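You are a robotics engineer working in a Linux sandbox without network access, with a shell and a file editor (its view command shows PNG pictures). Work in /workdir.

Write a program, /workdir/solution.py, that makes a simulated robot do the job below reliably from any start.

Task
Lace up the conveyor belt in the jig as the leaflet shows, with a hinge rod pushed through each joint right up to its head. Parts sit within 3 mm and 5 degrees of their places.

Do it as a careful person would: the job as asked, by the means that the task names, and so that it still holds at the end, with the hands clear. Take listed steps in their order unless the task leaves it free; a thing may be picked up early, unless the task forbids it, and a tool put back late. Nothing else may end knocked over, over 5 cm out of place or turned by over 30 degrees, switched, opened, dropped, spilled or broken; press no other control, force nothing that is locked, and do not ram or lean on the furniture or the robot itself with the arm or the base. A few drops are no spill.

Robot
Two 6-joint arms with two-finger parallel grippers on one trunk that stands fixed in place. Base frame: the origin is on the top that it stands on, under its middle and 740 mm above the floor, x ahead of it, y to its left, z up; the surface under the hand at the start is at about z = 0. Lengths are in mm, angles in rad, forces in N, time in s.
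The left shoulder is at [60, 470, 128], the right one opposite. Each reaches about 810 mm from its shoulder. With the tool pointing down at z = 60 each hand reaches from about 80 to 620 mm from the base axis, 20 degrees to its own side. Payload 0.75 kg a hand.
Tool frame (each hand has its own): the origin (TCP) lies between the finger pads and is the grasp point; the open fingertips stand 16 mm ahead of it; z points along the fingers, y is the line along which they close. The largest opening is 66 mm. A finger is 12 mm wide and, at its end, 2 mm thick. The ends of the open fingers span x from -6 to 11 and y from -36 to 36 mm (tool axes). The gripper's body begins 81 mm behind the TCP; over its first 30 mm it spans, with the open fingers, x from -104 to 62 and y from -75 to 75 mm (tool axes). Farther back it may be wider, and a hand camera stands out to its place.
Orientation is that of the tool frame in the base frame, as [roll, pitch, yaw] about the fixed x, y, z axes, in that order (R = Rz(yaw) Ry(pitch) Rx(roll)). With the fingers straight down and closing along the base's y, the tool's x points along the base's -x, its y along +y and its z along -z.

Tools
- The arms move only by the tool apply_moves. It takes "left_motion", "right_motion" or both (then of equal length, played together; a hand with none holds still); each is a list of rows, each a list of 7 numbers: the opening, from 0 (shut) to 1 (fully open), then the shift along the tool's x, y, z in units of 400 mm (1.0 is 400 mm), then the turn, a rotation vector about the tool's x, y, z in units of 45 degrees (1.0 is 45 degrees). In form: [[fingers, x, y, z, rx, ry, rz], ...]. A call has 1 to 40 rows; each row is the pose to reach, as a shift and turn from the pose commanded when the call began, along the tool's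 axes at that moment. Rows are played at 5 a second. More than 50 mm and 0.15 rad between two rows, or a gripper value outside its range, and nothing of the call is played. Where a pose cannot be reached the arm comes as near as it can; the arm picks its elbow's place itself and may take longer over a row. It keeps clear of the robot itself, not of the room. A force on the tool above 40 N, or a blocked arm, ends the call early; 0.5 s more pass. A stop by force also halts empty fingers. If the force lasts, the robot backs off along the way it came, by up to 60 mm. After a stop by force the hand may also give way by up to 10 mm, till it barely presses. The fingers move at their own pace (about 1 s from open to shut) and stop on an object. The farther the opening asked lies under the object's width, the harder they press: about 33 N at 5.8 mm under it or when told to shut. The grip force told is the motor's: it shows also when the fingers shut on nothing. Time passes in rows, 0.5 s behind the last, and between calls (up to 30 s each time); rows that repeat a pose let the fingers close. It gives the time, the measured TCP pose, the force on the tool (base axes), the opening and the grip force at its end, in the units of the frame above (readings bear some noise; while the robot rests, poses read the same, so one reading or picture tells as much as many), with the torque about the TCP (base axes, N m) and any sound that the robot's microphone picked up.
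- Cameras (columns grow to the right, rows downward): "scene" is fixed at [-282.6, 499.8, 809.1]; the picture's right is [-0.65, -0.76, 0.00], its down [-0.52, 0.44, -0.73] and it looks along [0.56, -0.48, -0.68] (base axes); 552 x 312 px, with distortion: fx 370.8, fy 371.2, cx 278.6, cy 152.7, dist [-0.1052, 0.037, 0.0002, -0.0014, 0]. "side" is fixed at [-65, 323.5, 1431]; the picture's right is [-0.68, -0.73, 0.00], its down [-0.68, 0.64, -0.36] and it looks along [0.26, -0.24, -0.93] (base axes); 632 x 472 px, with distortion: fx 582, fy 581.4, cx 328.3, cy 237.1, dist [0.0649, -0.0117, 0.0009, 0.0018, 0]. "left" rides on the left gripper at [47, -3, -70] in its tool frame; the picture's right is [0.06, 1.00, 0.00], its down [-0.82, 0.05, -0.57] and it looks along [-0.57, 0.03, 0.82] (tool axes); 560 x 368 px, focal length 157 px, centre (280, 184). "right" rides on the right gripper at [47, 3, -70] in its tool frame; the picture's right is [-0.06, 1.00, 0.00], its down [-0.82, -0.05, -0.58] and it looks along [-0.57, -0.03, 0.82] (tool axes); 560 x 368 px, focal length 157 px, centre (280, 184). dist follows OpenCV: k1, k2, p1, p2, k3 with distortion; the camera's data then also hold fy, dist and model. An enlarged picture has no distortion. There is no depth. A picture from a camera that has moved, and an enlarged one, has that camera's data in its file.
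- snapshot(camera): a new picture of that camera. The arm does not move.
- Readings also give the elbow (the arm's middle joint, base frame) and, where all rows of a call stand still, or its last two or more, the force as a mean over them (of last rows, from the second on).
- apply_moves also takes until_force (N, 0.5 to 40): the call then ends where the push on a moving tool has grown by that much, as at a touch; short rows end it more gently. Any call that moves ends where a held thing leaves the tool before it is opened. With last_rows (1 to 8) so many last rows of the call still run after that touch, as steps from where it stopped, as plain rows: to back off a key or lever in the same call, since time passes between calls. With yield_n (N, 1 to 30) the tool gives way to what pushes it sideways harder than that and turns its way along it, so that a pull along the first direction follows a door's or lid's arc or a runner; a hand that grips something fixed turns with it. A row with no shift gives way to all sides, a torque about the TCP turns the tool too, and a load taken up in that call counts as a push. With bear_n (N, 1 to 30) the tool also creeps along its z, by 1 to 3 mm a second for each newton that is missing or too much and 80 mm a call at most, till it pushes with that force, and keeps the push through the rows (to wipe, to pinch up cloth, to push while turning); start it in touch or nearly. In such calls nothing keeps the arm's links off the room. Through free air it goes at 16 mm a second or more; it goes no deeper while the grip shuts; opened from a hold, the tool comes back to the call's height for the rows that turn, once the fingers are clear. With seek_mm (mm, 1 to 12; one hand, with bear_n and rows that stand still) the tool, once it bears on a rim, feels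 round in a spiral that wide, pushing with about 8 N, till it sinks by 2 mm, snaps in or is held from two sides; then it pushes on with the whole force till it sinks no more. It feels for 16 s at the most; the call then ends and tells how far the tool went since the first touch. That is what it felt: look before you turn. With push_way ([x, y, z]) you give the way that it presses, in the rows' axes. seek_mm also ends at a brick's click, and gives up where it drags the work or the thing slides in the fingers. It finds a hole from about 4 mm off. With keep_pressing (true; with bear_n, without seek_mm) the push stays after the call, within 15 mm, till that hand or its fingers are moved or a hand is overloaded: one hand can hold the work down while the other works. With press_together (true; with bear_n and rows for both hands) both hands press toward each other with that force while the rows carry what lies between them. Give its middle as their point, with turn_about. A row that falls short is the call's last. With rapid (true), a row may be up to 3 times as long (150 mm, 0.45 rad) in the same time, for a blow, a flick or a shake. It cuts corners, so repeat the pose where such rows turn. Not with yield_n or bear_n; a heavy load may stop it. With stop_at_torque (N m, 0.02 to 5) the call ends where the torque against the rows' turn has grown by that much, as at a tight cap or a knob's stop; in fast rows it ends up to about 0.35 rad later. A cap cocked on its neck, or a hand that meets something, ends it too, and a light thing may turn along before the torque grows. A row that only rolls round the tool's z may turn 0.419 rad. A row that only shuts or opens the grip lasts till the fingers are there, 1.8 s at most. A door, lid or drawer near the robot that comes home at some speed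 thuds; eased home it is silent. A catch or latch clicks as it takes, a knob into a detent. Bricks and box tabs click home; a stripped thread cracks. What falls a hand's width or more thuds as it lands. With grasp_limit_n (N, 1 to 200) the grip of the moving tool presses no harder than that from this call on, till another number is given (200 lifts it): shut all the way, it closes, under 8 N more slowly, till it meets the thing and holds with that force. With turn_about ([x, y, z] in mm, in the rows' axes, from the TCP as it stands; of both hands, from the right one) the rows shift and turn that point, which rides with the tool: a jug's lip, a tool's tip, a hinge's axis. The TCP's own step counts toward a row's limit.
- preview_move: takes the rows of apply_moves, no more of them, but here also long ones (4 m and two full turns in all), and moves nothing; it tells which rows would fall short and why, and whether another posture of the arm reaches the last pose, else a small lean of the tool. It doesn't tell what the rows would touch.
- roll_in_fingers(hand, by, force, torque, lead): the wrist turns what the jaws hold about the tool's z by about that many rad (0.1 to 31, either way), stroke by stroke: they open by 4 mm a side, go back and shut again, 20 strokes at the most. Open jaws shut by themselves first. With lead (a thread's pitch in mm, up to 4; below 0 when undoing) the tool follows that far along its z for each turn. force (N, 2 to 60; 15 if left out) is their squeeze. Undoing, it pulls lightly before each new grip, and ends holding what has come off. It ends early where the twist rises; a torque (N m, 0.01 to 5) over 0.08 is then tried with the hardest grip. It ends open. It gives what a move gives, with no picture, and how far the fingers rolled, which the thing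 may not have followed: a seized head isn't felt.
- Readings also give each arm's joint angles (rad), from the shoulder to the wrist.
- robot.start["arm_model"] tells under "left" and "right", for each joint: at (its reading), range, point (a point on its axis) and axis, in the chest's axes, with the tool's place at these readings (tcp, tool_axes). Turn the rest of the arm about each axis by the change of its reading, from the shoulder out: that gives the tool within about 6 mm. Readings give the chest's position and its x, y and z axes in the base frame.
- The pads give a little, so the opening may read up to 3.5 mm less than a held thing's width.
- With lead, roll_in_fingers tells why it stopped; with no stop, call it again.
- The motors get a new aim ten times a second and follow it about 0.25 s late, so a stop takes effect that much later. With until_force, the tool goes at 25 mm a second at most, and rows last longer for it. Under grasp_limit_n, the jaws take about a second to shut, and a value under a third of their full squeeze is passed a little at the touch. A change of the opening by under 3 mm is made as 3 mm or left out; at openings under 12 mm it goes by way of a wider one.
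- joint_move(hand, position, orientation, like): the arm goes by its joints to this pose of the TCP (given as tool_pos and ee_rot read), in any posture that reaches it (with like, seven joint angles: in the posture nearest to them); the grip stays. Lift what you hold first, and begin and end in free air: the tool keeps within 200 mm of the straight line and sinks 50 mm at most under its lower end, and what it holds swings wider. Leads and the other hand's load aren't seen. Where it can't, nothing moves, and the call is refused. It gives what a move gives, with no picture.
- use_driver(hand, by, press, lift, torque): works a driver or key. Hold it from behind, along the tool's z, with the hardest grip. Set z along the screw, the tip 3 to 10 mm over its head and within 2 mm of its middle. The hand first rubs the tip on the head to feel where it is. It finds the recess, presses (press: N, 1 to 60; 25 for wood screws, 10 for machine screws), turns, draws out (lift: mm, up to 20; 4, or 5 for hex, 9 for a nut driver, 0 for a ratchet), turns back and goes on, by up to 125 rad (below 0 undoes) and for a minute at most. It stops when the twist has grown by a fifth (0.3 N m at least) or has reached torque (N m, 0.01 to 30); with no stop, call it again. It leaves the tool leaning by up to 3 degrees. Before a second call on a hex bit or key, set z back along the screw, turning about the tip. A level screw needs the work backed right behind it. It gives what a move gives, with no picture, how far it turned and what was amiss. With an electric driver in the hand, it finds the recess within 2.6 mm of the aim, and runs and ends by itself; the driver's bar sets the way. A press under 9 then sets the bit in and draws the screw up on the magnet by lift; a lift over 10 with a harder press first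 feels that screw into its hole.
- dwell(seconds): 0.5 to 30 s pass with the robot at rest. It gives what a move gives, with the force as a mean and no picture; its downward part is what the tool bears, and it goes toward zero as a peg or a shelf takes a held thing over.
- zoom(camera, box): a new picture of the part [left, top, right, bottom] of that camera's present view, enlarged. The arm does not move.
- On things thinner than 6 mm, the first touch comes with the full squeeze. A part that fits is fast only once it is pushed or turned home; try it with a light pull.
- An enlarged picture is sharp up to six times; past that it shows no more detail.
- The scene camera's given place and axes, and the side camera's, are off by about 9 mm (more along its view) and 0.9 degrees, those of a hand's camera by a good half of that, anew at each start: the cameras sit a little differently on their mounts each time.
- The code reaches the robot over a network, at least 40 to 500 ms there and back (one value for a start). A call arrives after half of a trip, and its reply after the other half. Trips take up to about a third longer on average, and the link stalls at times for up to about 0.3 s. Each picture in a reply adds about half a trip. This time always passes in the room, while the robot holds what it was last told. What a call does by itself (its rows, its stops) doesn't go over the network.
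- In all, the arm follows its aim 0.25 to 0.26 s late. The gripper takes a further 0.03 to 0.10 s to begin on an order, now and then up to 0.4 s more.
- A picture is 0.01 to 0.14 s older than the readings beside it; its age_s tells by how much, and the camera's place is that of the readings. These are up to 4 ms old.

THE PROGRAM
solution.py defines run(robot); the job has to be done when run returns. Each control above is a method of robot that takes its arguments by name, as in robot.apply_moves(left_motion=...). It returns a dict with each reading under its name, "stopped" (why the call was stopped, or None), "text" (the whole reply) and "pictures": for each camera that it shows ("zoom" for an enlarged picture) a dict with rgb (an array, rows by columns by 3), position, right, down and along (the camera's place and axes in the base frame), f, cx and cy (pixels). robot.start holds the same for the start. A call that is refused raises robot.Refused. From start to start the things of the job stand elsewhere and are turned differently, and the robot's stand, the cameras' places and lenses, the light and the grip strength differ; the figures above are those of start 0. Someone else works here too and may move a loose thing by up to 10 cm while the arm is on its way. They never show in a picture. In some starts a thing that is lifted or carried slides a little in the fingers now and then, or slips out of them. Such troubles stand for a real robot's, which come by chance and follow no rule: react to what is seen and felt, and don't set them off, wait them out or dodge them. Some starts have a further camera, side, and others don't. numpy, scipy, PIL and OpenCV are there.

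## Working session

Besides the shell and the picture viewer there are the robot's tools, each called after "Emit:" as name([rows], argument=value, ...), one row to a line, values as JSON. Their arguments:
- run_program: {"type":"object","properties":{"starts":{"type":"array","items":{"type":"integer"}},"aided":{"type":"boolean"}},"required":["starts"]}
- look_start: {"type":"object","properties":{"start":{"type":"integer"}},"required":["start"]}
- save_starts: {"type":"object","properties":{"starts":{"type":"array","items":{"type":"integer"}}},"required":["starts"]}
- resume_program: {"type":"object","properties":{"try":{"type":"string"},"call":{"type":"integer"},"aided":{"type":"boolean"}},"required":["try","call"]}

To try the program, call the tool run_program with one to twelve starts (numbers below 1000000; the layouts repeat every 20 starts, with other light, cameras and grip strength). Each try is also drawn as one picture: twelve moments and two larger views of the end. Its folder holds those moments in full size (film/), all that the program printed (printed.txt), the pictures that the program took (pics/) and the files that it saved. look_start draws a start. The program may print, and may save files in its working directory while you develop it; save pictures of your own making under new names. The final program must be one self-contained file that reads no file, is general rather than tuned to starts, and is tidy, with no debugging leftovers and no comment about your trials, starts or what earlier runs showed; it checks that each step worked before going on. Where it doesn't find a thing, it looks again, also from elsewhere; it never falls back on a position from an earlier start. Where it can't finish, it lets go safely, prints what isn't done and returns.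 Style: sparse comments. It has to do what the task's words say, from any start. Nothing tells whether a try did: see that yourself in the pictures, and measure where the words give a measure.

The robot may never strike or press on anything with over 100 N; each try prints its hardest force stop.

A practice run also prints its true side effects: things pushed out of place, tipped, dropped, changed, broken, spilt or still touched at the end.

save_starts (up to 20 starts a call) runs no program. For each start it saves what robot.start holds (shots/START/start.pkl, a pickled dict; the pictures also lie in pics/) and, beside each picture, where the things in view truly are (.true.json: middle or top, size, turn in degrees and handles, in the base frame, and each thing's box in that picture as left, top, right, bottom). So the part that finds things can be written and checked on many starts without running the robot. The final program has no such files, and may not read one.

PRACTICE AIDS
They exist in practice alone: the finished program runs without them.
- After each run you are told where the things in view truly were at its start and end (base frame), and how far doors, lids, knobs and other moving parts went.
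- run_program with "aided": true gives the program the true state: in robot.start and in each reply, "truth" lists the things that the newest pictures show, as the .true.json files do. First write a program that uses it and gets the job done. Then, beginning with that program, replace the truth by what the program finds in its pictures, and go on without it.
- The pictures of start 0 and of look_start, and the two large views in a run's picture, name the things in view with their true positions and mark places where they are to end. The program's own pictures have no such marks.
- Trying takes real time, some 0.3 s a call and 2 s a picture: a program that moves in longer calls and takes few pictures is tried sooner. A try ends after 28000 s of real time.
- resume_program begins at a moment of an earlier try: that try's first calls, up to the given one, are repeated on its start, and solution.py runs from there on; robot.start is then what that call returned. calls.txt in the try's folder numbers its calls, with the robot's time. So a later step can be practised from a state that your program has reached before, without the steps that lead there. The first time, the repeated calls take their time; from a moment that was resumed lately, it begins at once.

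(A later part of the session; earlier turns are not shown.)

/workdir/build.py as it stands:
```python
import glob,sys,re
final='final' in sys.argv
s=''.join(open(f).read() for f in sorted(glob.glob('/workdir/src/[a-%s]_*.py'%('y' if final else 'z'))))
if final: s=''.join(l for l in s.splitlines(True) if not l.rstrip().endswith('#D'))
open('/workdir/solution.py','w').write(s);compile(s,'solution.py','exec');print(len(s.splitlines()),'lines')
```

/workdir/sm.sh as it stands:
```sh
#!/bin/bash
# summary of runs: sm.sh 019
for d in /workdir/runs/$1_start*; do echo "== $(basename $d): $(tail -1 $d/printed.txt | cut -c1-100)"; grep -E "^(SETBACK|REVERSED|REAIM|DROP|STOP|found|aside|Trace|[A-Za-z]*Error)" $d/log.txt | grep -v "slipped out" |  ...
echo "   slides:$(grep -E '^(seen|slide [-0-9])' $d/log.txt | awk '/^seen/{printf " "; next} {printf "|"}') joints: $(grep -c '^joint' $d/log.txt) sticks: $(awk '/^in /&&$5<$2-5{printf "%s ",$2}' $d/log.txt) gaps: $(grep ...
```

Emit:
run_program(starts=[124,126,128,129,131,132,133,134,135,136,137,138])

```text
start 124: the program ran to its end; ended at 702 s after 376 calls; force stops 0; side effects: none; picture: runs/036_start124/film.png
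truly, at the start (base frame, mm): flight module middle [294.0, 396.0, 26.0], turned 5.0 degrees; hinge rod middle [326.0, -268.0, 25.0], turned -9.0 degrees; flat belt module middle [91.0, 56.0, 8.0], turned -87.0 degrees; hinge rod middle [362.0, -273.0, 25.0], turned 171.0 degrees; flat belt module middle [424.0, -126.0, 8.0], turned -8.0 degrees; hinge rod middle [397.0, -278.0, 25.0], turned 171.0 degrees; flight module middle [556.0, 315.0, 26.0], turned 177.0 degrees; hinge rod middle [432.0, -283.0, 25.0], turned 171.0 degrees; flat belt module middle [285.0, 256.0, 8.0], turned 167.0 degrees; hinge rod middle [466.0, -288.0, 25.0], turned 171.0 degrees; rod rack middle [396.0, -279.0, 13.0], turned -99.0 degrees
truly, at the end (base frame, mm): flight module middle [418.0, 6.0, 54.0], turned -90.0 degrees; hinge rod middle [361.0, 2.0, 35.0], turned 0.0 degrees; flat belt module middle [342.0, 6.0, 36.0], turned 90.0 degrees; hinge rod middle [324.0, 2.0, 35.0], turned 180.0 degrees; flat belt module middle [267.0, 6.0, 36.0], turned -90.0 degrees; hinge rod middle [286.0, 3.0, 35.0], turned 180.0 degrees; flight module middle [305.0, 6.0, 54.0], turned -90.0 degrees; hinge rod middle [436.0, 2.0, 36.0], turned 180.0 degrees; flat belt module middle [380.0, 6.0, 36.0], turned -90.0 degrees; hinge rod middle [399.0, 3.0, 35.0], turned -180.0 degrees; rod rack middle [393.0, -279.0, 13.0], turned -97.0 degrees
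The belt is laced.

start 126: the program ran to its end; ended at 603 s after 358 calls; force stops 0; side effects: none; picture: runs/036_start126/film.png
truly, at the start (base frame, mm): flight module middle [432.0, 466.0, 26.0], turned 121.0 degrees; hinge rod middle [281.0, -268.0, 25.0], turned 20.0 degrees; flat belt module middle [240.0, 263.0, 8.0], turned -89.0 degrees; hinge rod middle [315.0, -255.0, 25.0], turned -160.0 degrees; flat belt module middle [93.0, 167.0, 8.0], turned -95.0 degrees; hinge rod middle [348.0, -243.0, 25.0], turned -160.0 degrees; flight module middle [351.0, 224.0, 26.0], turned 107.0 degrees; hinge rod middle [381.0, -231.0, 25.0], turned -160.0 degrees; flat belt module middle [360.0, -76.0, 8.0], turned 173.0 degrees; hinge rod middle [414.0, -219.0, 25.0], turned -160.0 degrees; rod rack middle [348.0, -244.0, 13.0], turned -70.0 degrees; leaflet middle [614.0, -17.0, 133.0], turned -92.0 degrees
truly, at the end (base frame, mm): flight module middle [417.0, 56.0, 54.0], turned 90.0 degrees; hinge rod middle [286.0, 53.0, 35.0], turned 0.0 degrees; flat belt module middle [342.0, 56.0, 36.0], turned -90.0 degrees; hinge rod middle [324.0, 53.0, 35.0], turned -180.0 degrees; flat belt module middle [380.0, 56.0, 36.0], turned -90.0 degrees; hinge rod middle [361.0, 53.0, 35.0], turned 180.0 degrees; flight module middle [305.0, 56.0, 54.0], turned 90.0 degrees; hinge rod middle [399.0, 53.0, 35.0], turned 180.0 degrees; flat belt module middle [267.0, 56.0, 36.0], turned 90.0 degrees; hinge rod middle [436.0, 52.0, 36.0], turned -180.0 degrees; rod rack middle [348.0, -244.0, 13.0], turned -69.0 degrees
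The belt is laced.

start 128: the program ran to its end; ended at 598 s after 378 calls; force stops 0; side effects: none; picture: runs/036_start128/film.png
truly, at the start (base frame, mm): flight module middle [91.0, 248.0, 26.0], turned 4.0 degrees; hinge rod middle [213.0, -327.0, 25.0], turned 15.0 degrees; flat belt module middle [103.0, 88.0, 8.0], turned -104.0 degrees; hinge rod middle [248.0, -318.0, 25.0], turned -165.0 degrees; flat belt module middle [315.0, 148.0, 8.0], turned 91.0 degrees; hinge rod middle [282.0, -309.0, 25.0], turned -165.0 degrees; flight module middle [449.0, 216.0, 26.0], turned 130.0 degrees; hinge rod middle [316.0, -300.0, 25.0], turned -165.0 degrees; flat belt module middle [310.0, 356.0, 8.0], turned -103.0 degrees; hinge rod middle [350.0, -291.0, 25.0], turned -165.0 degrees; rod rack middle [282.0, -310.0, 13.0], turned -75.0 degrees; leaflet middle [571.0, -104.0, 133.0], turned -95.0 degrees
truly, at the end (base frame, mm): flight module middle [367.0, -44.0, 54.0], turned -90.0 degrees; hinge rod middle [233.0, -47.0, 35.0], turned 0.0 degrees; flat belt module middle [214.0, -44.0, 36.0], turned 90.0 degrees; hinge rod middle [272.0, -48.0, 35.0], turned 180.0 degrees; flat belt module middle [329.0, -45.0, 36.0], turned 90.0 degrees; hinge rod middle [310.0, -48.0, 35.0], turned 180.0 degrees; flight module middle [253.0, -44.0, 54.0], turned 89.0 degrees; hinge rod middle [348.0, -48.0, 35.0], turned 180.0 degrees; flat belt module middle [291.0, -45.0, 36.0], turned 89.0 degrees; hinge rod middle [386.0, -48.0, 36.0], turned -180.0 degrees; rod rack middle [282.0, -310.0, 13.0], turned -75.0 degrees; family tray lid middle [305.0, 745.0, 14.0], turned 0.0 degrees; leaflet middle [571.0, -104.0, 133.0], turned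 -95.0 degrees
The belt is laced.

start 129: the program ran to its end; ended at 660 s after 387 calls; force stops 0; side effects: none; picture: runs/036_start129/film.png
truly, at the start (base frame, mm): flight module middle [272.0, 400.0, 26.0], turned 144.0 degrees; hinge rod middle [153.0, -338.0, 25.0], turned 26.0 degrees; flat belt module middle [99.0, 128.0, 8.0], turned -158.0 degrees; hinge rod middle [185.0, -322.0, 25.0], turned -154.0 degrees; flat belt module middle [237.0, 179.0, 8.0], turned -94.0 degrees; hinge rod middle [217.0, -306.0, 25.0], turned -154.0 degrees; flight module middle [548.0, 154.0, 26.0], turned 55.0 degrees; hinge rod middle [248.0, -290.0, 25.0], turned -154.0 degrees; flat belt module middle [370.0, 174.0, 8.0], turned -107.0 degrees; hinge rod middle [279.0, -275.0, 25.0], turned -154.0 degrees; rod rack middle [216.0, -307.0, 13.0], turned -64.0 degrees; leaflet middle [571.0, -173.0, 133.0], turned -96.0 degrees
truly, at the end (base frame, mm): flight module middle [367.0, -45.0, 54.0], turned -90.0 degrees; hinge rod middle [236.0, -47.0, 35.0], turned 0.0 degrees; flat belt module middle [292.0, -44.0, 36.0], turned -90.0 degrees; hinge rod middle [274.0, -47.0, 35.0], turned -180.0 degrees; flat belt module middle [217.0, -44.0, 36.0], turned -90.0 degrees; hinge rod middle [312.0, -47.0, 35.0], turned 180.0 degrees; flight module middle [255.0, -44.0, 54.0], turned 90.0 degrees; hinge rod middle [349.0, -48.0, 35.0], turned 180.0 degrees; flat belt module middle [330.0, -44.0, 36.0], turned -90.0 degrees; hinge rod middle [386.0, -48.0, 36.0], turned -180.0 degrees; rod rack middle [215.0, -307.0, 13.0], turned -63.0 degrees; leaflet middle [571.0, -173.0, 133.0], turned -96.0 degrees; family tray lid middle [305.0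, 745.0, 14.0], turned 0.0 degrees
Setback: the joint is not closed
The belt is laced.

start 131: the program ran to its end; ended at 643 s after 370 calls; force stops 0; side effects: none; picture: runs/036_start131/film.png
truly, at the start (base frame, mm): flight module middle [237.0, 354.0, 26.0], turned 158.0 degrees; hinge rod middle [169.0, -266.0, 25.0], turned -9.0 degrees; flat belt module middle [72.0, 180.0, 8.0], turned 179.0 degrees; hinge rod middle [205.0, -271.0, 25.0], turned 171.0 degrees; flat belt module middle [195.0, 193.0, 8.0], turned -93.0 degrees; hinge rod middle [240.0, -277.0, 25.0], turned 171.0 degrees; flight module middle [450.0, 230.0, 26.0], turned -47.0 degrees; hinge rod middle [275.0, -282.0, 25.0], turned 171.0 degrees; flat belt module middle [318.0, 165.0, 8.0], turned -86.0 degrees; hinge rod middle [309.0, -288.0, 25.0], turned 171.0 degrees; rod rack middle [239.0, -277.0, 13.0], turned -99.0 degrees; leaflet middle [519.0, -102.0, 133.0], turned -93.0 degrees; family tray lid middle [255.0, 745.0, 14.0], turned 0.0 degrees
truly, at the end (base frame, mm): flight module middle [318.0, -44.0, 54.0], turned -90.0 degrees; hinge rod middle [187.0, -47.0, 35.0], turned 0.0 degrees; flat belt module middle [167.0, -44.0, 36.0], turned 90.0 degrees; hinge rod middle [224.0, -47.0, 35.0], turned 180.0 degrees; flat belt module middle [280.0, -44.0, 36.0], turned 90.0 degrees; hinge rod middle [261.0, -47.0, 35.0], turned -180.0 degrees; flight module middle [205.0, -44.0, 54.0], turned 90.0 degrees; hinge rod middle [299.0, -47.0, 35.0], turned 180.0 degrees; flat belt module middle [242.0, -44.0, 36.0], turned -90.0 degrees; hinge rod middle [336.0, -48.0, 36.0], turned -180.0 degrees; rod rack middle [240.0, -278.0, 13.0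], turned -99.0 degrees; leaflet middle [519.0, -102.0, 133.0], turned -93.0 degrees; family tray lid middle [255.0, 745.0, 14.0], turned 0.0 degrees
The belt is laced.

start 132: the program ran to its end; ended at 620 s after 364 calls; force stops 0; side effects: none; picture: runs/036_start132/film.png
truly, at the start (base frame, mm): flight module middle [238.0, 381.0, 26.0], turned -41.0 degrees; hinge rod middle [247.0, -441.0, 25.0], turned -6.0 degrees; flat belt module middle [25.0, 192.0, 8.0], turned -157.0 degrees; hinge rod middle [284.0, -445.0, 25.0], turned 174.0 degrees; flat belt module middle [257.0, 185.0, 8.0], turned -96.0 degrees; hinge rod middle [318.0, -449.0, 25.0], turned 174.0 degrees; flight module middle [559.0, 216.0, 26.0], turned 142.0 degrees; hinge rod middle [353.0, -453.0, 25.0], turned 174.0 degrees; flat belt module middle [387.0, 183.0, 8.0], turned -83.0 degrees; hinge rod middle [388.0, -457.0, 25.0], turned 174.0 degrees; rod rack middle [318.0, -449.0, 13.0], turned -96.0 degrees; leaflet middle [573.0, -137.0, 133.0], turned -94.0 degrees; family tray lid middle [305.0, 745.0, 14.0], turned 0.0 degrees
truly, at the end (base frame, mm): flight module middle [367.0, -45.0, 54.0], turned 90.0 degrees; hinge rod middle [235.0, -47.0, 35.0], turned -1.0 degrees; flat belt module middle [217.0, -44.0, 36.0], turned 89.0 degrees; hinge rod middle [273.0, -47.0, 35.0], turned 179.0 degrees; flat belt module middle [329.0, -45.0, 36.0], turned -91.0 degrees; hinge rod middle [310.0, -48.0, 35.0], turned 180.0 degrees; flight module middle [254.0, -44.0, 54.0], turned -91.0 degrees; hinge rod middle [348.0, -48.0, 35.0], turned 180.0 degrees; flat belt module middle [292.0, -44.0, 36.0], turned -91.0 degrees; hinge rod middle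 [386.0, -48.0, 36.0], turned 180.0 degrees; rod rack middle [314.0, -449.0, 13.0], turned -97.0 degrees; leaflet middle [573.0, -137.0, 133.0], turned -94.0 degrees; family tray lid middle [305.0, 745.0, 14.0], turned 0.0 degrees
The belt is laced.

start 133: the program ran to its end; ended at 582 s after 357 calls; force stops 0; side effects: none; picture: runs/036_start133/film.png
truly, at the start (base frame, mm): flight module middle [527.0, 392.0, 26.0], turned -81.0 degrees; hinge rod middle [198.0, -225.0, 25.0], turned -14.0 degrees; flat belt module middle [86.0, 219.0, 8.0], turned 151.0 degrees; hinge rod middle [233.0, -234.0, 25.0], turned 166.0 degrees; flat belt module middle [271.0, 241.0, 8.0], turned -88.0 degrees; hinge rod middle [267.0, -243.0, 25.0], turned 166.0 degrees; flight module middle [300.0, 418.0, 26.0], turned 73.0 degrees; hinge rod middle [301.0, -252.0, 25.0], turned 166.0 degrees; flat belt module middle [394.0, 190.0, 8.0], turned 92.0 degrees; hinge rod middle [335.0, -260.0, 25.0], turned 166.0 degrees; rod rack middle [267.0, -243.0, 13.0], turned -104.0 degrees; family tray lid middle [355.0, 795.0, 14.0], turned 0.0 degrees
truly, at the end (base frame, mm): flight module middle [305.0, 6.0, 54.0], turned -90.0 degrees; hinge rod middle [285.0, 3.0, 35.0], turned 0.0 degrees; flat belt module middle [380.0, 6.0, 36.0], turned 90.0 degrees; hinge rod middle [324.0, 3.0, 35.0], turned 180.0 degrees; flat belt module middle [343.0, 6.0, 36.0], turned -90.0 degrees; hinge rod middle [361.0, 3.0, 35.0], turned -180.0 degrees; flight module middle [418.0, 6.0, 54.0], turned -90.0 degrees; hinge rod middle [399.0, 3.0, 35.0], turned -180.0 degrees; flat belt module middle [267.0, 6.0, 36.0], turned 90.0 degrees; hinge rod middle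 [436.0, 2.0, 36.0], turned 180.0 degrees; rod rack middle [264.0, -244.0, 13.0], turned -104.0 degrees
The belt is laced.

start 134: the program ran to its end; ended at 618 s after 370 calls; force stops 0; side effects: none; picture: runs/036_start134/film.png
truly, at the start (base frame, mm): flight module middle [241.0, 364.0, 26.0], turned 21.0 degrees; hinge rod middle [228.0, -395.0, 25.0], turned -31.0 degrees; flat belt module middle [135.0, 183.0, 8.0], turned -89.0 degrees; hinge rod middle [259.0, -413.0, 25.0], turned 149.0 degrees; flat belt module middle [220.0, 181.0, 8.0], turned -93.0 degrees; hinge rod middle [289.0, -431.0, 25.0], turned 149.0 degrees; flight module middle [498.0, 263.0, 26.0], turned 131.0 degrees; hinge rod middle [319.0, -449.0, 25.0], turned 149.0 degrees; flat belt module middle [319.0, 115.0, 8.0], turned -95.0 degrees; hinge rod middle [349.0, -467.0, 25.0], turned 149.0 degrees; rod rack middle [288.0, -431.0, 13.0], turned -121.0 degrees
truly, at the end (base frame, mm): flight module middle [367.0, -44.0, 54.0], turned -90.0 degrees; hinge rod middle [235.0, -47.0, 35.0], turned -1.0 degrees; flat belt module middle [330.0, -44.0, 36.0], turned -90.0 degrees; hinge rod middle [273.0, -48.0, 35.0], turned 180.0 degrees; flat belt module middle [292.0, -44.0, 36.0], turned -90.0 degrees; hinge rod middle [311.0, -47.0, 35.0], turned 180.0 degrees; flight module middle [254.0, -44.0, 54.0], turned 89.0 degrees; hinge rod middle [349.0, -47.0, 35.0], turned 180.0 degrees; flat belt module middle [216.0, -44.0, 36.0], turned -91.0 degrees; hinge rod middle [386.0, -48.0, 36.0], turned -180.0 degrees; rod rack middle [284.0, -429.0, 13.0], turned -121.0 degrees; family tray lid middle [305.0, 745.0, 14.0], turned 0.0 degrees
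Setback: the part is no longer where it was
The belt is laced.

start 135: the program ran to its end; ended at 690 s after 386 calls; force stops 0; side effects: none; picture: runs/036_start135/film.png
truly, at the start (base frame, mm): flight module middle [276.0, 372.0, 26.0], turned 175.0 degrees; hinge rod middle [288.0, -291.0, 25.0], turned -35.0 degrees; flat belt module middle [118.0, 113.0, 8.0], turned -5.0 degrees; hinge rod middle [318.0, -312.0, 25.0], turned 145.0 degrees; flat belt module middle [267.0, 138.0, 8.0], turned -84.0 degrees; hinge rod middle [347.0, -332.0, 25.0], turned 145.0 degrees; flight module middle [408.0, 346.0, 26.0], turned 94.0 degrees; hinge rod middle [375.0, -352.0, 25.0], turned 145.0 degrees; flat belt module middle [351.0, 152.0, 8.0], turned -92.0 degrees; hinge rod middle [404.0, -373.0, 25.0], turned 145.0 degrees; rod rack middle [346.0, -332.0, 13.0], turned -125.0 degrees; family tray lid middle [305.0, 745.0, 14.0], turned 0.0 degrees
truly, at the end (base frame, mm): flight module middle [367.0, -44.0, 54.0], turned 90.0 degrees; hinge rod middle [311.0, -47.0, 35.0], turned 0.0 degrees; flat belt module middle [330.0, -44.0, 36.0], turned 90.0 degrees; hinge rod middle [272.0, -47.0, 35.0], turned 179.0 degrees; flat belt module middle [291.0, -44.0, 36.0], turned -91.0 degrees; hinge rod middle [233.0, -47.0, 35.0], turned 179.0 degrees; flight module middle [253.0, -44.0, 54.0], turned -91.0 degrees; hinge rod middle [386.0, -48.0, 36.0], turned -180.0 degrees; flat belt module middle [215.0, -44.0, 36.0], turned -91.0 degrees; hinge rod middle [349.0, -48.0, 35.0], turned 180.0 degrees; rod rack middle [346.0, -333.0, 13.0], turned -125.0 degrees; family tray lid middle [305.0, 745.0, 14.0], turned 0.0 degrees
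Setback: the part is no longer where it was
Setback: the part slipped out of the hand
The belt is laced.

start 136: the program ran to its end; ended at 595 s after 369 calls; force stops 0; side effects: none; picture: runs/036_start136/film.png
truly, at the start (base frame, mm): flight module middle [295.0, 365.0, 26.0], turned 80.0 degrees; hinge rod middle [208.0, -402.0, 25.0], turned 28.0 degrees; flat belt module middle [115.0, 175.0, 8.0], turned 36.0 degrees; hinge rod middle [240.0, -384.0, 25.0], turned -152.0 degrees; flat belt module middle [269.0, 173.0, 8.0], turned -88.0 degrees; hinge rod middle [271.0, -368.0, 25.0], turned -152.0 degrees; flight module middle [493.0, 259.0, 26.0], turned 134.0 degrees; hinge rod middle [302.0, -351.0, 25.0], turned -152.0 degrees; flat belt module middle [363.0, 118.0, 8.0], turned -94.0 degrees; hinge rod middle [333.0, -335.0, 25.0], turned -152.0 degrees; rod rack middle [271.0, -369.0, 13.0], turned -62.0 degrees; family tray lid middle [305.0, 745.0, 14.0], turned 0.0 degrees; leaflet middle [582.0, -89.0, 133.0], turned -90.0 degrees
truly, at the end (base frame, mm): flight module middle [367.0, -45.0, 54.0], turned -90.0 degrees; hinge rod middle [233.0, -47.0, 35.0], turned -1.0 degrees; flat belt module middle [329.0, -45.0, 36.0], turned 90.0 degrees; hinge rod middle [271.0, -47.0, 35.0], turned 179.0 degrees; flat belt module middle [291.0, -44.0, 36.0], turned -91.0 degrees; hinge rod middle [310.0, -48.0, 35.0], turned 180.0 degrees; flight module middle [252.0, -44.0, 54.0], turned -91.0 degrees; hinge rod middle [348.0, -48.0, 35.0], turned 180.0 degrees; flat belt module middle [215.0, -44.0, 36.0], turned -91.0 degrees; hinge rod middle [386.0, -48.0, 36.0], turned -180.0 degrees; rod rack middle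 [268.0, -369.0, 13.0], turned -62.0 degrees; family tray lid middle [305.0, 745.0, 14.0], turned 0.0 degrees; leaflet middle [582.0, -89.0, 133.0], turned -90.0 degrees
The belt is laced.

start 137: the program ran to its end; ended at 612 s after 379 calls; force stops 0; side effects: none; picture: runs/036_start137/film.png
truly, at the start (base frame, mm): flight module middle [208.0, 374.0, 26.0], turned -161.0 degrees; hinge rod middle [308.0, -260.0, 25.0], turned 8.0 degrees; flat belt module middle [98.0, 131.0, 8.0], turned 159.0 degrees; hinge rod middle [344.0, -255.0, 25.0], turned -172.0 degrees; flat belt module middle [288.0, 228.0, 8.0], turned -62.0 degrees; hinge rod middle [379.0, -250.0, 25.0], turned -172.0 degrees; flight module middle [614.0, 245.0, 26.0], turned -2.0 degrees; hinge rod middle [413.0, -245.0, 25.0], turned -172.0 degrees; flat belt module middle [398.0, 160.0, 8.0], turned -89.0 degrees; hinge rod middle [448.0, -240.0, 25.0], turned -172.0 degrees; rod rack middle [378.0, -251.0, 13.0], turned -82.0 degrees
truly, at the end (base frame, mm): flight module middle [417.0, 6.0, 54.0], turned 89.0 degrees; hinge rod middle [359.0, 3.0, 35.0], turned -1.0 degrees; flat belt module middle [378.0, 6.0, 36.0], turned -91.0 degrees; hinge rod middle [322.0, 3.0, 35.0], turned 179.0 degrees; flat belt module middle [341.0, 6.0, 36.0], turned -91.0 degrees; hinge rod middle [284.0, 3.0, 35.0], turned 179.0 degrees; flight module middle [303.0, 6.0, 54.0], turned 89.0 degrees; hinge rod middle [397.0, 3.0, 35.0], turned 179.0 degrees; flat belt module middle [266.0, 6.0, 36.0], turned -91.0 degrees; hinge rod middle [436.0, 2.0, 36.0], turned 180.0 degrees; rod rack middle [372.0, -252.0, 13.0], turned -83.0 degrees
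Setback: the part is no longer where it was
The belt is laced.

start 138: the program ran to its end; ended at 637 s after 376 calls; force stops 0; side effects: none; picture: runs/036_start138/film.png
truly, at the start (base frame, mm): flight module middle [243.0, 332.0, 26.0], turned 154.0 degrees; hinge rod middle [187.0, -353.0, 25.0], turned 14.0 degrees; flat belt module middle [139.0, 96.0, 8.0], turned -135.0 degrees; hinge rod middle [222.0, -344.0, 25.0], turned -166.0 degrees; flat belt module middle [276.0, 156.0, 8.0], turned -90.0 degrees; hinge rod middle [256.0, -335.0, 25.0], turned -166.0 degrees; flight module middle [455.0, 302.0, 26.0], turned 15.0 degrees; hinge rod middle [290.0, -327.0, 25.0], turned -166.0 degrees; flat belt module middle [367.0, 157.0, 8.0], turned 73.0 degrees; hinge rod middle [324.0, -319.0, 25.0], turned -166.0 degrees; rod rack middle [255.0, -336.0, 13.0], turned -76.0 degrees
truly, at the end (base frame, mm): flight module middle [367.0, -44.0, 54.0], turned -90.0 degrees; hinge rod middle [235.0, -47.0, 35.0], turned -1.0 degrees; flat belt module middle [329.0, -44.0, 36.0], turned -90.0 degrees; hinge rod middle [273.0, -47.0, 35.0], turned 179.0 degrees; flat belt module middle [292.0, -44.0, 36.0], turned -91.0 degrees; hinge rod middle [310.0, -47.0, 35.0], turned 179.0 degrees; flight module middle [254.0, -44.0, 54.0], turned 89.0 degrees; hinge rod middle [348.0, -47.0, 35.0], turned 180.0 degrees; flat belt module middle [217.0, -44.0, 36.0], turned 89.0 degrees; hinge rod middle [386.0, -48.0, 36.0], turned 180.0 degrees; rod rack middle [252.0, -337.0, 13.0], turned -76.0 degrees; family tray lid middle [305.0, 745.0, 14.0], turned 0.0 degrees
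The belt is laced.
```

```bash
cd /workdir; ./sm.sh 036 | cut -c1-170; grep -B10 -A16 "joint is not closed" runs/036_start129/log.txt | cut -c1-170; grep -E "^(joint|shove|SETBACK|rod )" runs/035_start99/log.txt | tail -22 | cut -c1-100
```

```text
== 036_start124: The belt is laced.
   slides: | | | | | joints: 13 sticks:  gaps: L 0.1 L -0.2 L 0.1 L -0.1 L -0.1 0.1 -0.0 0.4 0.6 0.0  stretch 2.7
== 036_start126: The belt is laced.
   slides: | | | | | joints: 13 sticks:  gaps: L -1.1 L -1.3 L 0.1 L 0.3 L 0.3 -0.0 -0.1 0.2 0.0 0.1  stretch 2.4
== 036_start128: The belt is laced.
   slides: | | | | | joints: 13 sticks: 81 81  gaps: L -0.1 L 6.6 -0.0 L -0.0 L 0.4 L 0.1 -0.0 0.2 0.4 0.5 0.1  stretch 0.2
== 036_start129: The belt is laced.
      1 SETBACK advance (10,) the joint is not closed 
   slides: | | | | | joints: 16 sticks: 81  gaps: L -0.1 L -0.1 L 0.1 L 0.0 L 0.0 0.1 0.1 0.1 0.3 0.0  stretch 1.8
== 036_start131: The belt is laced.
   slides: | | | | | joints: 13 sticks: 81  gaps: L -0.0 L -0.1 L -0.1 L -0.1 L -0.2 0.1 -0.1 -0.1 0.9 -0.1 0.0  stretch 2.2
== 036_start132: The belt is laced.
   slides: | | | | | joints: 13 sticks: 81  gaps: L -0.2 L 0.2 L 0.2 L 0.5 L 0.2 -0.2 0.4 0.4 0.2 0.4  stretch -0.8
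== 036_start133: The belt is laced.
   slides: | | | | | joints: 13 sticks:  gaps: L -0.0 L -0.1 L 0.1 L 0.1 L 0.1 0.0 0.3 0.2 0.1 0.1  stretch 2.0
== 036_start134: The belt is laced.
      1 SETBACK advance (5,) the part is no longer where it was 
   slides: | | | | | joints: 13 sticks:  gaps: L -0.1 L -0.1 L -0.1 L 0.3 L -0.1 0.1 0.9 0.2 -0.2 0.6 0.1  stretch 1.4
== 036_start135: The belt is laced.
      1 SETBACK advance (1,) the part is no longer where it was 
      1 STOP 188 stopped in row 5 (left hand): the held thing left the tool; the commanded pose is now the m
      1 found flight[386. 346.   1.  -0.  -1.   5.]
   slides: | | | | | joints: 14 sticks:  gaps: L -0.3 L -0.3 L 0.2 L 0.3 L -0.1 -0.0 0.6 -0.0 0.4 0.0  stretch 0.7
== 036_start136: The belt is laced.
   slides: | | | | | joints: 13 sticks: 62 100  gaps: L -0.1 L -0.1 L 0.2 L 0.2 L 0.2 0.2 -0.2 0.1 0.2 0.1  stretch 0.8
== 036_start137: The belt is laced.
      1 found flat[133. 198.   2.  -0.   2.  61.]
      1 SETBACK advance (3,) the part is no longer where it was 
   slides: | | | | | joints: 14 sticks:  gaps: L -0.1 L -0.1 L 0.2 L 0.4 L 0.1 -0.1 -0.1 0.3 0.2 0.1  stretch -0.9
== 036_start138: The belt is laced.
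   slides: | | | | | joints: 13 sticks: 100  gaps: L 0.3 L 0.1 L 0.3 L 0.2 L 0.1 -0.2 0.1 0.9 0.1 0.4 0.2  stretch -1.3
way 1.00/50 0.78/41
  [93] call 320 r rod:0.93/74/s0.6
way 0.93/74 0.75/65
  [94] call 323 r rod:0.90/74/s0.6
way 0.90/74 0.74/64
pick err [ 0.1 -1.1 -0.4] [ 183.7 -408.9   25.1    0.     0.1  116.2]
width 4.8
route [15.2]
  [95] call 327 r flight4:1.00/15/s0.8 flat5:0.93/45/s0.8 end0:1.00/9/s0.4
joint 5 [-2.  -0.4 -1. ]
SETBACK advance (10,) the joint is not closed 
route [66.4]
route [43.5]
  [96] call 332 l flat5:0.90/74/s1.9 flight4:0.93/23/s1.0 flat3:1.00/11/s0.2
joint 5 [-2.2 -0.4 -1. ]
shove [-1.1  0.8 -0.1] [-5.3, 10.1, -0.8]
route [44.5]
  [97] call 337 l flat5:0.88/80/s0.6 flight4:1.00/19/s0.6 flat3:1.00/10/s0.2
joint 5 [ 1.  -0.5 -0. ]
route [43.5]
route [63.6]
  [98] call 341 r flat5:0.99/47/s0.5 flight4:1.00/14/s0.1 end0:1.00/9/s0.7
joint 5 [ 1.  -0.6 -0.1]
hold 1.00 n 73 [-0.3  0.  -0.1 -0.  -4.2 -0.1] w 4.8
  [99] call 343 r
tip [-8.1 -1.4 35.6]
hold 1.00 n 74 [ 0.6  0.  -1.1  0.  -0.3 -0. ] w 4.8
joint 2 [-1.4  0.2  0.3]
shove [1.2 2.3 0.8] [-6.1, 10.5, 0.7]
joint 2 [0.4 0.2 0.3]
rod [ 381. -374.   25.    0.    0.  127.] 0.0 cost 4
joint 2 [0.4 0.1 0.1]
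joint 3 [ 0.3 -0.8  0.1]
joint 3 [ 0.2 -0.7  0. ]
joint 4 [-1.2  0.3 -0.3]
joint 3 [ 0.2 -0.8  0. ]
joint 4 [-1.2  0.6 -0.4]
joint 5 [-0.5 -0.3 -0. ]
rod [ 352. -394.   25.    0.    0.  127.] 0.0 cost 4
joint 3 [ 0.2 -0.8  0. ]
rod [ 323. -415.   25.   -0.    0.  127.] 0.0 cost 0
joint 4 [-1.9 -0.6 -0.7]
rod [ 438. -332.   25.   -0.    0.  127.] 0.0 cost 9
joint 5 [-2.7 -0.6 -0.6]
SETBACK advance (10,) the joint is not closed 
joint 5 [-2.6 -0.6 -0.7]
shove [ 3.   0.3 -0.3] [-4.2, 10.5, -1.0]
joint 5 [ 1.  -0.7  0. ]
joint 5 [ 1.1 -0.6 -0. ]
```

```bash
cd /workdir; rm -rf src_bak7; cp -r src src_bak7; python build.py final; cp solution.py final_v2.py; grep -nE "say\(|shown\(|#D|MARKS|LOG|SHOTS|FITS|REPLIES|pickle|open\(|imwrite|truth|traceback|desc\(" solution.py; awk 'length>120' solution.py | wc -l; grep -n "#" solution.py | grep -v "# ---"; diff final_v1.py solution.py
```

```text
1549 lines
0
184:BORE = flat(-PITCH / 2, -HALF_LENGTH, THICK / 2, np.pi / 2)  # the mouth of a module's free hinge, with x along it
320c320
<         return (gap, y[0, j + 32]) if ivory < ground - 0.03 and gap > -1 else None
---
>         return (gap, y[0, j + 32]) if ivory < ground - 0.03 and gap > -2.2 else None
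596,597c596
<         if thing.kind in ("flat", "flight") and thing.slot is None:
<             self.tell_kind(view, thing, fit.M)
---
>         self.tell_kind(view, thing, fit.M)
612a612,614
>         """Counts the pixels that speak for and against a fin on a loose module."""
>         if thing.kind not in ("flat", "flight") or thing.slot is not None:
>             return
646a649,650
>         elif fit.count > 25 and fit.surprise < 3 and abs(thing.fin) <= 15:
>             self.tell_kind(view, thing, fit.M)
1212,1218c1216,1221
<         self.travel(arm, at(-28, -4, 29))
<         views = [self.look(arm)]
<         for x, y, z, pace in ((-31, -3, 6, 8), (-25, -0.5, 3, 3)):
<             arm.move(at(x, y, z), pace=pace)
<             views.append(self.look(arm))
<         if last.seen not in views:
<             self.world.loosen(last, spread((4, 4, 0.3), (0, 0, 0.03)))
---
>         for x, z in ((-28, 29), (-17, 38), (-24, 70)):
>             self.travel(arm, at(x, -4, z))
>             if self.look(arm) is last.seen:
>                 break
>             world.loosen(last, spread((2, 2, 0.1), (0, 0, 0.015)))
>         else:
1219a1223,1226
>         arm.move(at(-29, -4, 24), at(-31, -3, 6), pace=8)
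>         self.look(arm)
>         arm.move(at(-25, -0.5, 3), pace=3)
>         self.look(arm)
```

Emit:
run_program(starts=[139,140,141,142,143,144,145,146,147,148])

```text
start 139: the program ran to its end; ended at 638 s after 372 calls; force stops 0; side effects: none; picture: runs/037_start139/film.png
truly, at the start (base frame, mm): flight module middle [224.0, 328.0, 26.0], turned 163.0 degrees; hinge rod middle [288.0, -353.0, 25.0], turned 38.0 degrees; flat belt module middle [126.0, 110.0, 8.0], turned 36.0 degrees; hinge rod middle [317.0, -330.0, 25.0], turned -142.0 degrees; flat belt module middle [263.0, 174.0, 8.0], turned -89.0 degrees; hinge rod middle [344.0, -309.0, 25.0], turned -142.0 degrees; flight module middle [557.0, 218.0, 26.0], turned 7.0 degrees; hinge rod middle [372.0, -287.0, 25.0], turned -142.0 degrees; flat belt module middle [379.0, 143.0, 8.0], turned -107.0 degrees; hinge rod middle [400.0, -266.0, 25.0], turned -142.0 degrees; rod rack middle [344.0, -310.0, 13.0], turned -52.0 degrees; family tray lid middle [305.0, 745.0, 14.0], turned 0.0 degrees
truly, at the end (base frame, mm): flight module middle [368.0, -44.0, 54.0], turned 90.0 degrees; hinge rod middle [274.0, -47.0, 35.0], turned 0.0 degrees; flat belt module middle [330.0, -44.0, 36.0], turned 90.0 degrees; hinge rod middle [311.0, -47.0, 35.0], turned -180.0 degrees; flat belt module middle [293.0, -44.0, 36.0], turned -90.0 degrees; hinge rod middle [349.0, -47.0, 35.0], turned 180.0 degrees; flight module middle [255.0, -44.0, 54.0], turned 90.0 degrees; hinge rod middle [386.0, -48.0, 36.0], turned 180.0 degrees; flat belt module middle [217.0, -44.0, 36.0], turned -90.0 degrees; hinge rod middle [236.0, -47.0, 35.0], turned -180.0 degrees; rod rack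 middle [338.0, -313.0, 13.0], turned -52.0 degrees; family tray lid middle [305.0, 745.0, 14.0], turned 0.0 degrees
Setback: the part is no longer where it was
The belt is laced.

start 140: the program ran to its end; ended at 591 s after 370 calls; force stops 0; side effects: none; picture: runs/037_start140/film.png
truly, at the start (base frame, mm): flight module middle [263.0, 316.0, 26.0], turned 25.0 degrees; hinge rod middle [349.0, -331.0, 25.0], turned -29.0 degrees; flat belt module middle [153.0, 104.0, 8.0], turned 46.0 degrees; hinge rod middle [381.0, -349.0, 25.0], turned 151.0 degrees; flat belt module middle [325.0, 160.0, 8.0], turned -77.0 degrees; hinge rod middle [412.0, -366.0, 25.0], turned 151.0 degrees; flight module middle [500.0, 170.0, 26.0], turned -92.0 degrees; hinge rod middle [442.0, -383.0, 25.0], turned 151.0 degrees; flat belt module middle [421.0, 208.0, 8.0], turned -93.0 degrees; hinge rod middle [473.0, -400.0, 25.0], turned 151.0 degrees; rod rack middle [411.0, -366.0, 13.0], turned -119.0 degrees
truly, at the end (base frame, mm): flight module middle [418.0, -44.0, 54.0], turned -90.0 degrees; hinge rod middle [361.0, -47.0, 35.0], turned 0.0 degrees; flat belt module middle [380.0, -44.0, 36.0], turned 90.0 degrees; hinge rod middle [323.0, -47.0, 35.0], turned 180.0 degrees; flat belt module middle [342.0, -44.0, 36.0], turned -90.0 degrees; hinge rod middle [286.0, -47.0, 35.0], turned 180.0 degrees; flight module middle [305.0, -44.0, 54.0], turned -90.0 degrees; hinge rod middle [436.0, -48.0, 36.0], turned 180.0 degrees; flat belt module middle [267.0, -44.0, 36.0], turned -91.0 degrees; hinge rod middle [399.0, -47.0, 35.0], turned -180.0 degrees; rod rack middle [408.0, -366.0, 13.0], turned -119.0 degrees; family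 tray lid middle [355.0, 745.0, 14.0], turned 0.0 degrees
The belt is laced.

start 141: the program ran to its end; ended at 603 s after 352 calls; force stops 0; side effects: none; picture: runs/037_start141/film.png
truly, at the start (base frame, mm): flight module middle [295.0, 432.0, 26.0], turned -147.0 degrees; hinge rod middle [256.0, -262.0, 25.0], turned -11.0 degrees; flat belt module middle [175.0, 269.0, 8.0], turned 101.0 degrees; hinge rod middle [292.0, -269.0, 25.0], turned 169.0 degrees; flat belt module middle [267.0, 202.0, 8.0], turned -97.0 degrees; hinge rod middle [326.0, -275.0, 25.0], turned 169.0 degrees; flight module middle [450.0, 296.0, 26.0], turned 87.0 degrees; hinge rod middle [361.0, -282.0, 25.0], turned 169.0 degrees; flat belt module middle [357.0, 231.0, 8.0], turned -90.0 degrees; hinge rod middle [395.0, -288.0, 25.0], turned 169.0 degrees; rod rack middle [326.0, -276.0, 13.0], turned -101.0 degrees; probe chart middle [584.0, -855.0, 133.0], turned -90.0 degrees; leaflet middle [568.0, -78.0, 133.0], turned -92.0 degrees
truly, at the end (base frame, mm): flight module middle [367.0, 6.0, 54.0], turned 90.0 degrees; hinge rod middle [272.0, 3.0, 35.0], turned -1.0 degrees; flat belt module middle [329.0, 6.0, 36.0], turned 89.0 degrees; hinge rod middle [310.0, 3.0, 35.0], turned 179.0 degrees; flat belt module middle [291.0, 6.0, 36.0], turned -91.0 degrees; hinge rod middle [234.0, 3.0, 35.0], turned 179.0 degrees; flight module middle [253.0, 6.0, 54.0], turned 89.0 degrees; hinge rod middle [348.0, 3.0, 35.0], turned 180.0 degrees; flat belt module middle [215.0, 6.0, 36.0], turned -91.0 degrees; hinge rod middle [386.0, 2.0, 36.0], turned 180.0 degrees; rod rack middle [323.0, -276.0, 13.0], turned -101.0 degrees
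The belt is laced.

start 142: the program ran to its end; ended at 659 s after 381 calls; force stops 0; side effects: none; picture: runs/037_start142/film.png
truly, at the start (base frame, mm): flight module middle [332.0, 437.0, 26.0], turned 32.0 degrees; hinge rod middle [264.0, -263.0, 25.0], turned -11.0 degrees; flat belt module middle [108.0, 170.0, 8.0], turned 134.0 degrees; hinge rod middle [299.0, -270.0, 25.0], turned 169.0 degrees; flat belt module middle [273.0, 232.0, 8.0], turned -76.0 degrees; hinge rod middle [334.0, -277.0, 25.0], turned 169.0 degrees; flight module middle [500.0, 220.0, 26.0], turned -92.0 degrees; hinge rod middle [368.0, -284.0, 25.0], turned 169.0 degrees; flat belt module middle [393.0, 234.0, 8.0], turned -65.0 degrees; hinge rod middle [402.0, -290.0, 25.0], turned 169.0 degrees; rod rack middle [333.0, -277.0, 13.0], turned -101.0 degrees; family tray lid middle [355.0, 795.0, 14.0], turned 0.0 degrees
truly, at the end (base frame, mm): flight module middle [417.0, 6.0, 54.0], turned 89.0 degrees; hinge rod middle [322.0, 3.0, 35.0], turned -1.0 degrees; flat belt module middle [379.0, 6.0, 36.0], turned -91.0 degrees; hinge rod middle [360.0, 2.0, 35.0], turned 179.0 degrees; flat belt module middle [341.0, 6.0, 36.0], turned -91.0 degrees; hinge rod middle [398.0, 2.0, 35.0], turned 179.0 degrees; flight module middle [304.0, 6.0, 54.0], turned -91.0 degrees; hinge rod middle [436.0, 2.0, 36.0], turned 180.0 degrees; flat belt module middle [266.0, 6.0, 36.0], turned -91.0 degrees; hinge rod middle [285.0, 3.0, 35.0], turned 179.0 degrees; rod rack middle [328.0, -278.0, 13.0], turned -102.0 degrees
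Setback: the rod lies the other way round
Setback: the part slipped out of the hand
The belt is laced.

start 143: the program ran to its end; ended at 688 s after 391 calls; force stops 0; side effects: none; picture: runs/037_start143/film.png
truly, at the start (base frame, mm): flight module middle [350.0, 436.0, 26.0], turned -27.0 degrees; hinge rod middle [219.0, -227.0, 25.0], turned 11.0 degrees; flat belt module middle [176.0, -65.0, 8.0], turned 179.0 degrees; hinge rod middle [255.0, -219.0, 25.0], turned -169.0 degrees; flat belt module middle [319.0, 283.0, 8.0], turned -68.0 degrees; hinge rod middle [289.0, -213.0, 25.0], turned -169.0 degrees; flight module middle [508.0, 324.0, 26.0], turned -173.0 degrees; hinge rod middle [324.0, -206.0, 25.0], turned -169.0 degrees; flat belt module middle [41.0, 224.0, 8.0], turned -173.0 degrees; hinge rod middle [358.0, -199.0, 25.0], turned -169.0 degrees; rod rack middle [289.0, -213.0, 13.0], turned -79.0 degrees; probe chart middle [534.0, -805.0, 133.0], turned -90.0 degrees
truly, at the end (base frame, mm): flight module middle [318.0, 56.0, 54.0], turned 90.0 degrees; hinge rod middle [224.0, 52.0, 35.0], turned 0.0 degrees; flat belt module middle [243.0, 56.0, 36.0], turned 90.0 degrees; hinge rod middle [261.0, 53.0, 35.0], turned 180.0 degrees; flat belt module middle [167.0, 56.0, 36.0], turned -90.0 degrees; hinge rod middle [187.0, 53.0, 35.0], turned 180.0 degrees; flight module middle [205.0, 56.0, 54.0], turned -90.0 degrees; hinge rod middle [337.0, 52.0, 36.0], turned -180.0 degrees; flat belt module middle [280.0, 56.0, 36.0], turned 90.0 degrees; hinge rod middle [299.0, 52.0, 35.0], turned -180.0 degrees; rod rack middle [288.0, -214.0, 13.0], turned -79.0 degrees
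Setback: the part slipped out of the hand
The belt is laced.

start 144: the program ran to its end; ended at 674 s after 386 calls; force stops 0; side effects: none; picture: runs/037_start144/film.png
truly, at the start (base frame, mm): flight module middle [294.0, 396.0, 26.0], turned 5.0 degrees; hinge rod middle [326.0, -268.0, 25.0], turned -9.0 degrees; flat belt module middle [91.0, 56.0, 8.0], turned -87.0 degrees; hinge rod middle [362.0, -273.0, 25.0], turned 171.0 degrees; flat belt module middle [424.0, -126.0, 8.0], turned -8.0 degrees; hinge rod middle [397.0, -278.0, 25.0], turned 171.0 degrees; flight module middle [556.0, 315.0, 26.0], turned 177.0 degrees; hinge rod middle [432.0, -283.0, 25.0], turned 171.0 degrees; flat belt module middle [285.0, 256.0, 8.0], turned 167.0 degrees; hinge rod middle [466.0, -288.0, 25.0], turned 171.0 degrees; rod rack middle [396.0, -279.0, 13.0], turned -99.0 degrees
truly, at the end (base frame, mm): flight module middle [418.0, 6.0, 54.0], turned 90.0 degrees; hinge rod middle [324.0, 3.0, 35.0], turned 0.0 degrees; flat belt module middle [343.0, 6.0, 36.0], turned 90.0 degrees; hinge rod middle [361.0, 3.0, 35.0], turned -180.0 degrees; flat belt module middle [267.0, 6.0, 36.0], turned -90.0 degrees; hinge rod middle [286.0, 3.0, 35.0], turned 180.0 degrees; flight module middle [305.0, 6.0, 54.0], turned -90.0 degrees; hinge rod middle [436.0, 2.0, 36.0], turned 180.0 degrees; flat belt module middle [380.0, 6.0, 36.0], turned -90.0 degrees; hinge rod middle [399.0, 2.0, 35.0], turned -180.0 degrees; rod rack middle [395.0, -279.0, 13.0], turned -98.0 degrees
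Setback: the part slipped out of the hand
The belt is laced.

start 145: the program ran to its end; ended at 580 s after 361 calls; force stops 0; side effects: none; picture: runs/037_start145/film.png
truly, at the start (base frame, mm): flight module middle [379.0, 362.0, 26.0], turned 3.0 degrees; hinge rod middle [288.0, -431.0, 25.0], turned 20.0 degrees; flat belt module middle [208.0, 236.0, 8.0], turned -81.0 degrees; hinge rod middle [322.0, -418.0, 25.0], turned -160.0 degrees; flat belt module middle [127.0, 51.0, 8.0], turned 83.0 degrees; hinge rod middle [355.0, -406.0, 25.0], turned -160.0 degrees; flight module middle [444.0, 225.0, 26.0], turned -88.0 degrees; hinge rod middle [388.0, -394.0, 25.0], turned -160.0 degrees; flat belt module middle [343.0, 165.0, 8.0], turned -73.0 degrees; hinge rod middle [421.0, -382.0, 25.0], turned -160.0 degrees; rod rack middle [355.0, -407.0, 13.0], turned -70.0 degrees; probe chart middle [584.0, -855.0, 133.0], turned -90.0 degrees
truly, at the end (base frame, mm): flight module middle [368.0, 6.0, 54.0], turned 90.0 degrees; hinge rod middle [311.0, 3.0, 35.0], turned 0.0 degrees; flat belt module middle [330.0, 6.0, 36.0], turned -90.0 degrees; hinge rod middle [274.0, 2.0, 35.0], turned -180.0 degrees; flat belt module middle [217.0, 6.0, 36.0], turned 90.0 degrees; hinge rod middle [236.0, 3.0, 35.0], turned 180.0 degrees; flight module middle [255.0, 6.0, 54.0], turned -90.0 degrees; hinge rod middle [386.0, 2.0, 36.0], turned 180.0 degrees; flat belt module middle [293.0, 6.0, 36.0], turned -90.0 degrees; hinge rod middle [349.0, 2.0, 35.0], turned 180.0 degrees; rod rack middle [354.0, -407.0, 13.0], turned -70.0 degrees
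The belt is laced.

start 146: the program ran to its end; ended at 685 s after 371 calls; force stops 0; side effects: none; picture: runs/037_start146/film.png
truly, at the start (base frame, mm): flight module middle [432.0, 466.0, 26.0], turned 121.0 degrees; hinge rod middle [281.0, -268.0, 25.0], turned 20.0 degrees; flat belt module middle [240.0, 263.0, 8.0], turned -89.0 degrees; hinge rod middle [315.0, -255.0, 25.0], turned -160.0 degrees; flat belt module middle [93.0, 167.0, 8.0], turned -95.0 degrees; hinge rod middle [348.0, -243.0, 25.0], turned -160.0 degrees; flight module middle [351.0, 224.0, 26.0], turned 107.0 degrees; hinge rod middle [381.0, -231.0, 25.0], turned -160.0 degrees; flat belt module middle [360.0, -76.0, 8.0], turned 173.0 degrees; hinge rod middle [414.0, -219.0, 25.0], turned -160.0 degrees; rod rack middle [347.0, -244.0, 13.0], turned -70.0 degrees; probe chart middle [634.0, -805.0, 133.0], turned -90.0 degrees
truly, at the end (base frame, mm): flight module middle [417.0, 56.0, 54.0], turned 89.0 degrees; hinge rod middle [283.0, 53.0, 35.0], turned -1.0 degrees; flat belt module middle [264.0, 56.0, 36.0], turned -91.0 degrees; hinge rod middle [322.0, 53.0, 35.0], turned 179.0 degrees; flat belt module middle [341.0, 56.0, 36.0], turned 89.0 degrees; hinge rod middle [360.0, 53.0, 35.0], turned 180.0 degrees; flight module middle [303.0, 56.0, 54.0], turned 89.0 degrees; hinge rod middle [398.0, 53.0, 35.0], turned 179.0 degrees; flat belt module middle [379.0, 56.0, 36.0], turned 89.0 degrees; hinge rod middle [436.0, 52.0, 36.0], turned 180.0 degrees; rod rack middle [342.0, -246.0, 13.0], turned -70.0 degrees
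Setback: the part is no longer where it was
Setback: the part is no longer where it was
The belt is laced.

start 147: the program ran to its end; ended at 630 s after 369 calls; force stops 0; side effects: none; picture: runs/037_start147/film.png
truly, at the start (base frame, mm): flight module middle [241.0, 410.0, 26.0], turned 130.0 degrees; hinge rod middle [197.0, -331.0, 25.0], turned -14.0 degrees; flat belt module middle [125.0, 100.0, 8.0], turned 29.0 degrees; hinge rod middle [232.0, -340.0, 25.0], turned 166.0 degrees; flat belt module middle [303.0, 224.0, 8.0], turned -73.0 degrees; hinge rod middle [266.0, -348.0, 25.0], turned 166.0 degrees; flight module middle [550.0, 275.0, 26.0], turned -115.0 degrees; hinge rod middle [300.0, -357.0, 25.0], turned 166.0 degrees; flat belt module middle [398.0, 175.0, 8.0], turned 90.0 degrees; hinge rod middle [334.0, -365.0, 25.0], turned 166.0 degrees; rod rack middle [265.0, -349.0, 13.0], turned -104.0 degrees
truly, at the end (base frame, mm): flight module middle [417.0, 6.0, 54.0], turned -90.0 degrees; hinge rod middle [286.0, 3.0, 35.0], turned 0.0 degrees; flat belt module middle [267.0, 6.0, 36.0], turned -90.0 degrees; hinge rod middle [323.0, 3.0, 35.0], turned 180.0 degrees; flat belt module middle [379.0, 6.0, 36.0], turned -90.0 degrees; hinge rod middle [361.0, 3.0, 35.0], turned 180.0 degrees; flight module middle [304.0, 6.0, 54.0], turned -90.0 degrees; hinge rod middle [398.0, 3.0, 35.0], turned 180.0 degrees; flat belt module middle [342.0, 6.0, 36.0], turned 90.0 degrees; hinge rod middle [436.0, 2.0, 36.0], turned 180.0 degrees; rod rack middle [262.0, -348.0, 13.0], turned -104.0 degrees
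Setback: the part is no longer where it was
The belt is laced.

start 148: the program ran to its end; ended at 1001 s after 503 calls; force stops 4, the hardest at 45 N; side effects: none; picture: runs/037_start148/film.png
truly, at the start (base frame, mm): flight module middle [91.0, 248.0, 26.0], turned 4.0 degrees; hinge rod middle [213.0, -327.0, 25.0], turned 15.0 degrees; flat belt module middle [103.0, 88.0, 8.0], turned -104.0 degrees; hinge rod middle [248.0, -318.0, 25.0], turned -165.0 degrees; flat belt module middle [315.0, 148.0, 8.0], turned 91.0 degrees; hinge rod middle [282.0, -309.0, 25.0], turned -165.0 degrees; flight module middle [449.0, 216.0, 26.0], turned 130.0 degrees; hinge rod middle [316.0, -300.0, 25.0], turned -165.0 degrees; flat belt module middle [310.0, 356.0, 8.0], turned -103.0 degrees; hinge rod middle [350.0, -291.0, 25.0], turned -165.0 degrees; rod rack middle [282.0, -310.0, 13.0], turned -75.0 degrees; leaflet middle [571.0, -104.0, 133.0], turned -95.0 degrees
truly, at the end (base frame, mm): flight module middle [254.0, -44.0, 54.0], turned -91.0 degrees; hinge rod middle [235.0, -47.0, 35.0], turned -1.0 degrees; flat belt module middle [217.0, -45.0, 36.0], turned 89.0 degrees; hinge rod middle [273.0, -47.0, 35.0], turned 179.0 degrees; flat belt module middle [329.0, -44.0, 36.0], turned 89.0 degrees; hinge rod middle [310.0, -47.0, 35.0], turned 179.0 degrees; flight module middle [367.0, -44.0, 54.0], turned 89.0 degrees; hinge rod middle [348.0, -47.0, 35.0], turned 179.0 degrees; flat belt module middle [292.0, -44.0, 36.0], turned 89.0 degrees; hinge rod middle [386.0, -48.0, 36.0], turned 180.0 degrees; rod rack middle [277.0, -312.0, 13.0], turned -76.0 degrees; family tray lid middle [305.0, 745.0, 14.0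], turned 0.0 degrees; leaflet middle [571.0, -104.0, 133.0], turned -95.0 degrees
Setback: the part slipped out of the hand
Setback: the part slipped out of the hand
Setback: the left arm was stopped
Setback: the part is no longer where it was
Setback: the left arm was stopped
Setback: the part is no longer where it was
Setback: the left arm was stopped
Setback: the part is no longer where it was
Setback: the left arm was stopped
Setback: the part is no longer where it was
Setback: the part is no longer where it was
Setback: the part slipped out of the hand
The belt is laced.
```

```bash
cd /workdir; R=runs/037_start148; ls $R $R/film; ls $R/pics | head -5; grep -n -iE "stop|left the tool" $R/calls.txt | cut -c1-330; sed -n 1,4p $R/calls.txt | cut -c1-250
```

```text
runs/037_start148:
calls.txt
film
film.png
pics
printed.txt
solution.py

runs/037_start148/film:
00_0s.png
01_41s.png
02_83s.png
03_120s.png
04_171s.png
05_242s.png
06_300s.png
07_425s.png
08_610s.png
09_755s.png
10_884s.png
11_1001s.png
000_left.json
000_left.png
000_right.json
000_right.png
000_scene.json
1 0.9 s joint_move
2 1.9 s joint_move
3 2.3 s zoom
4 2.8 s zoom
```

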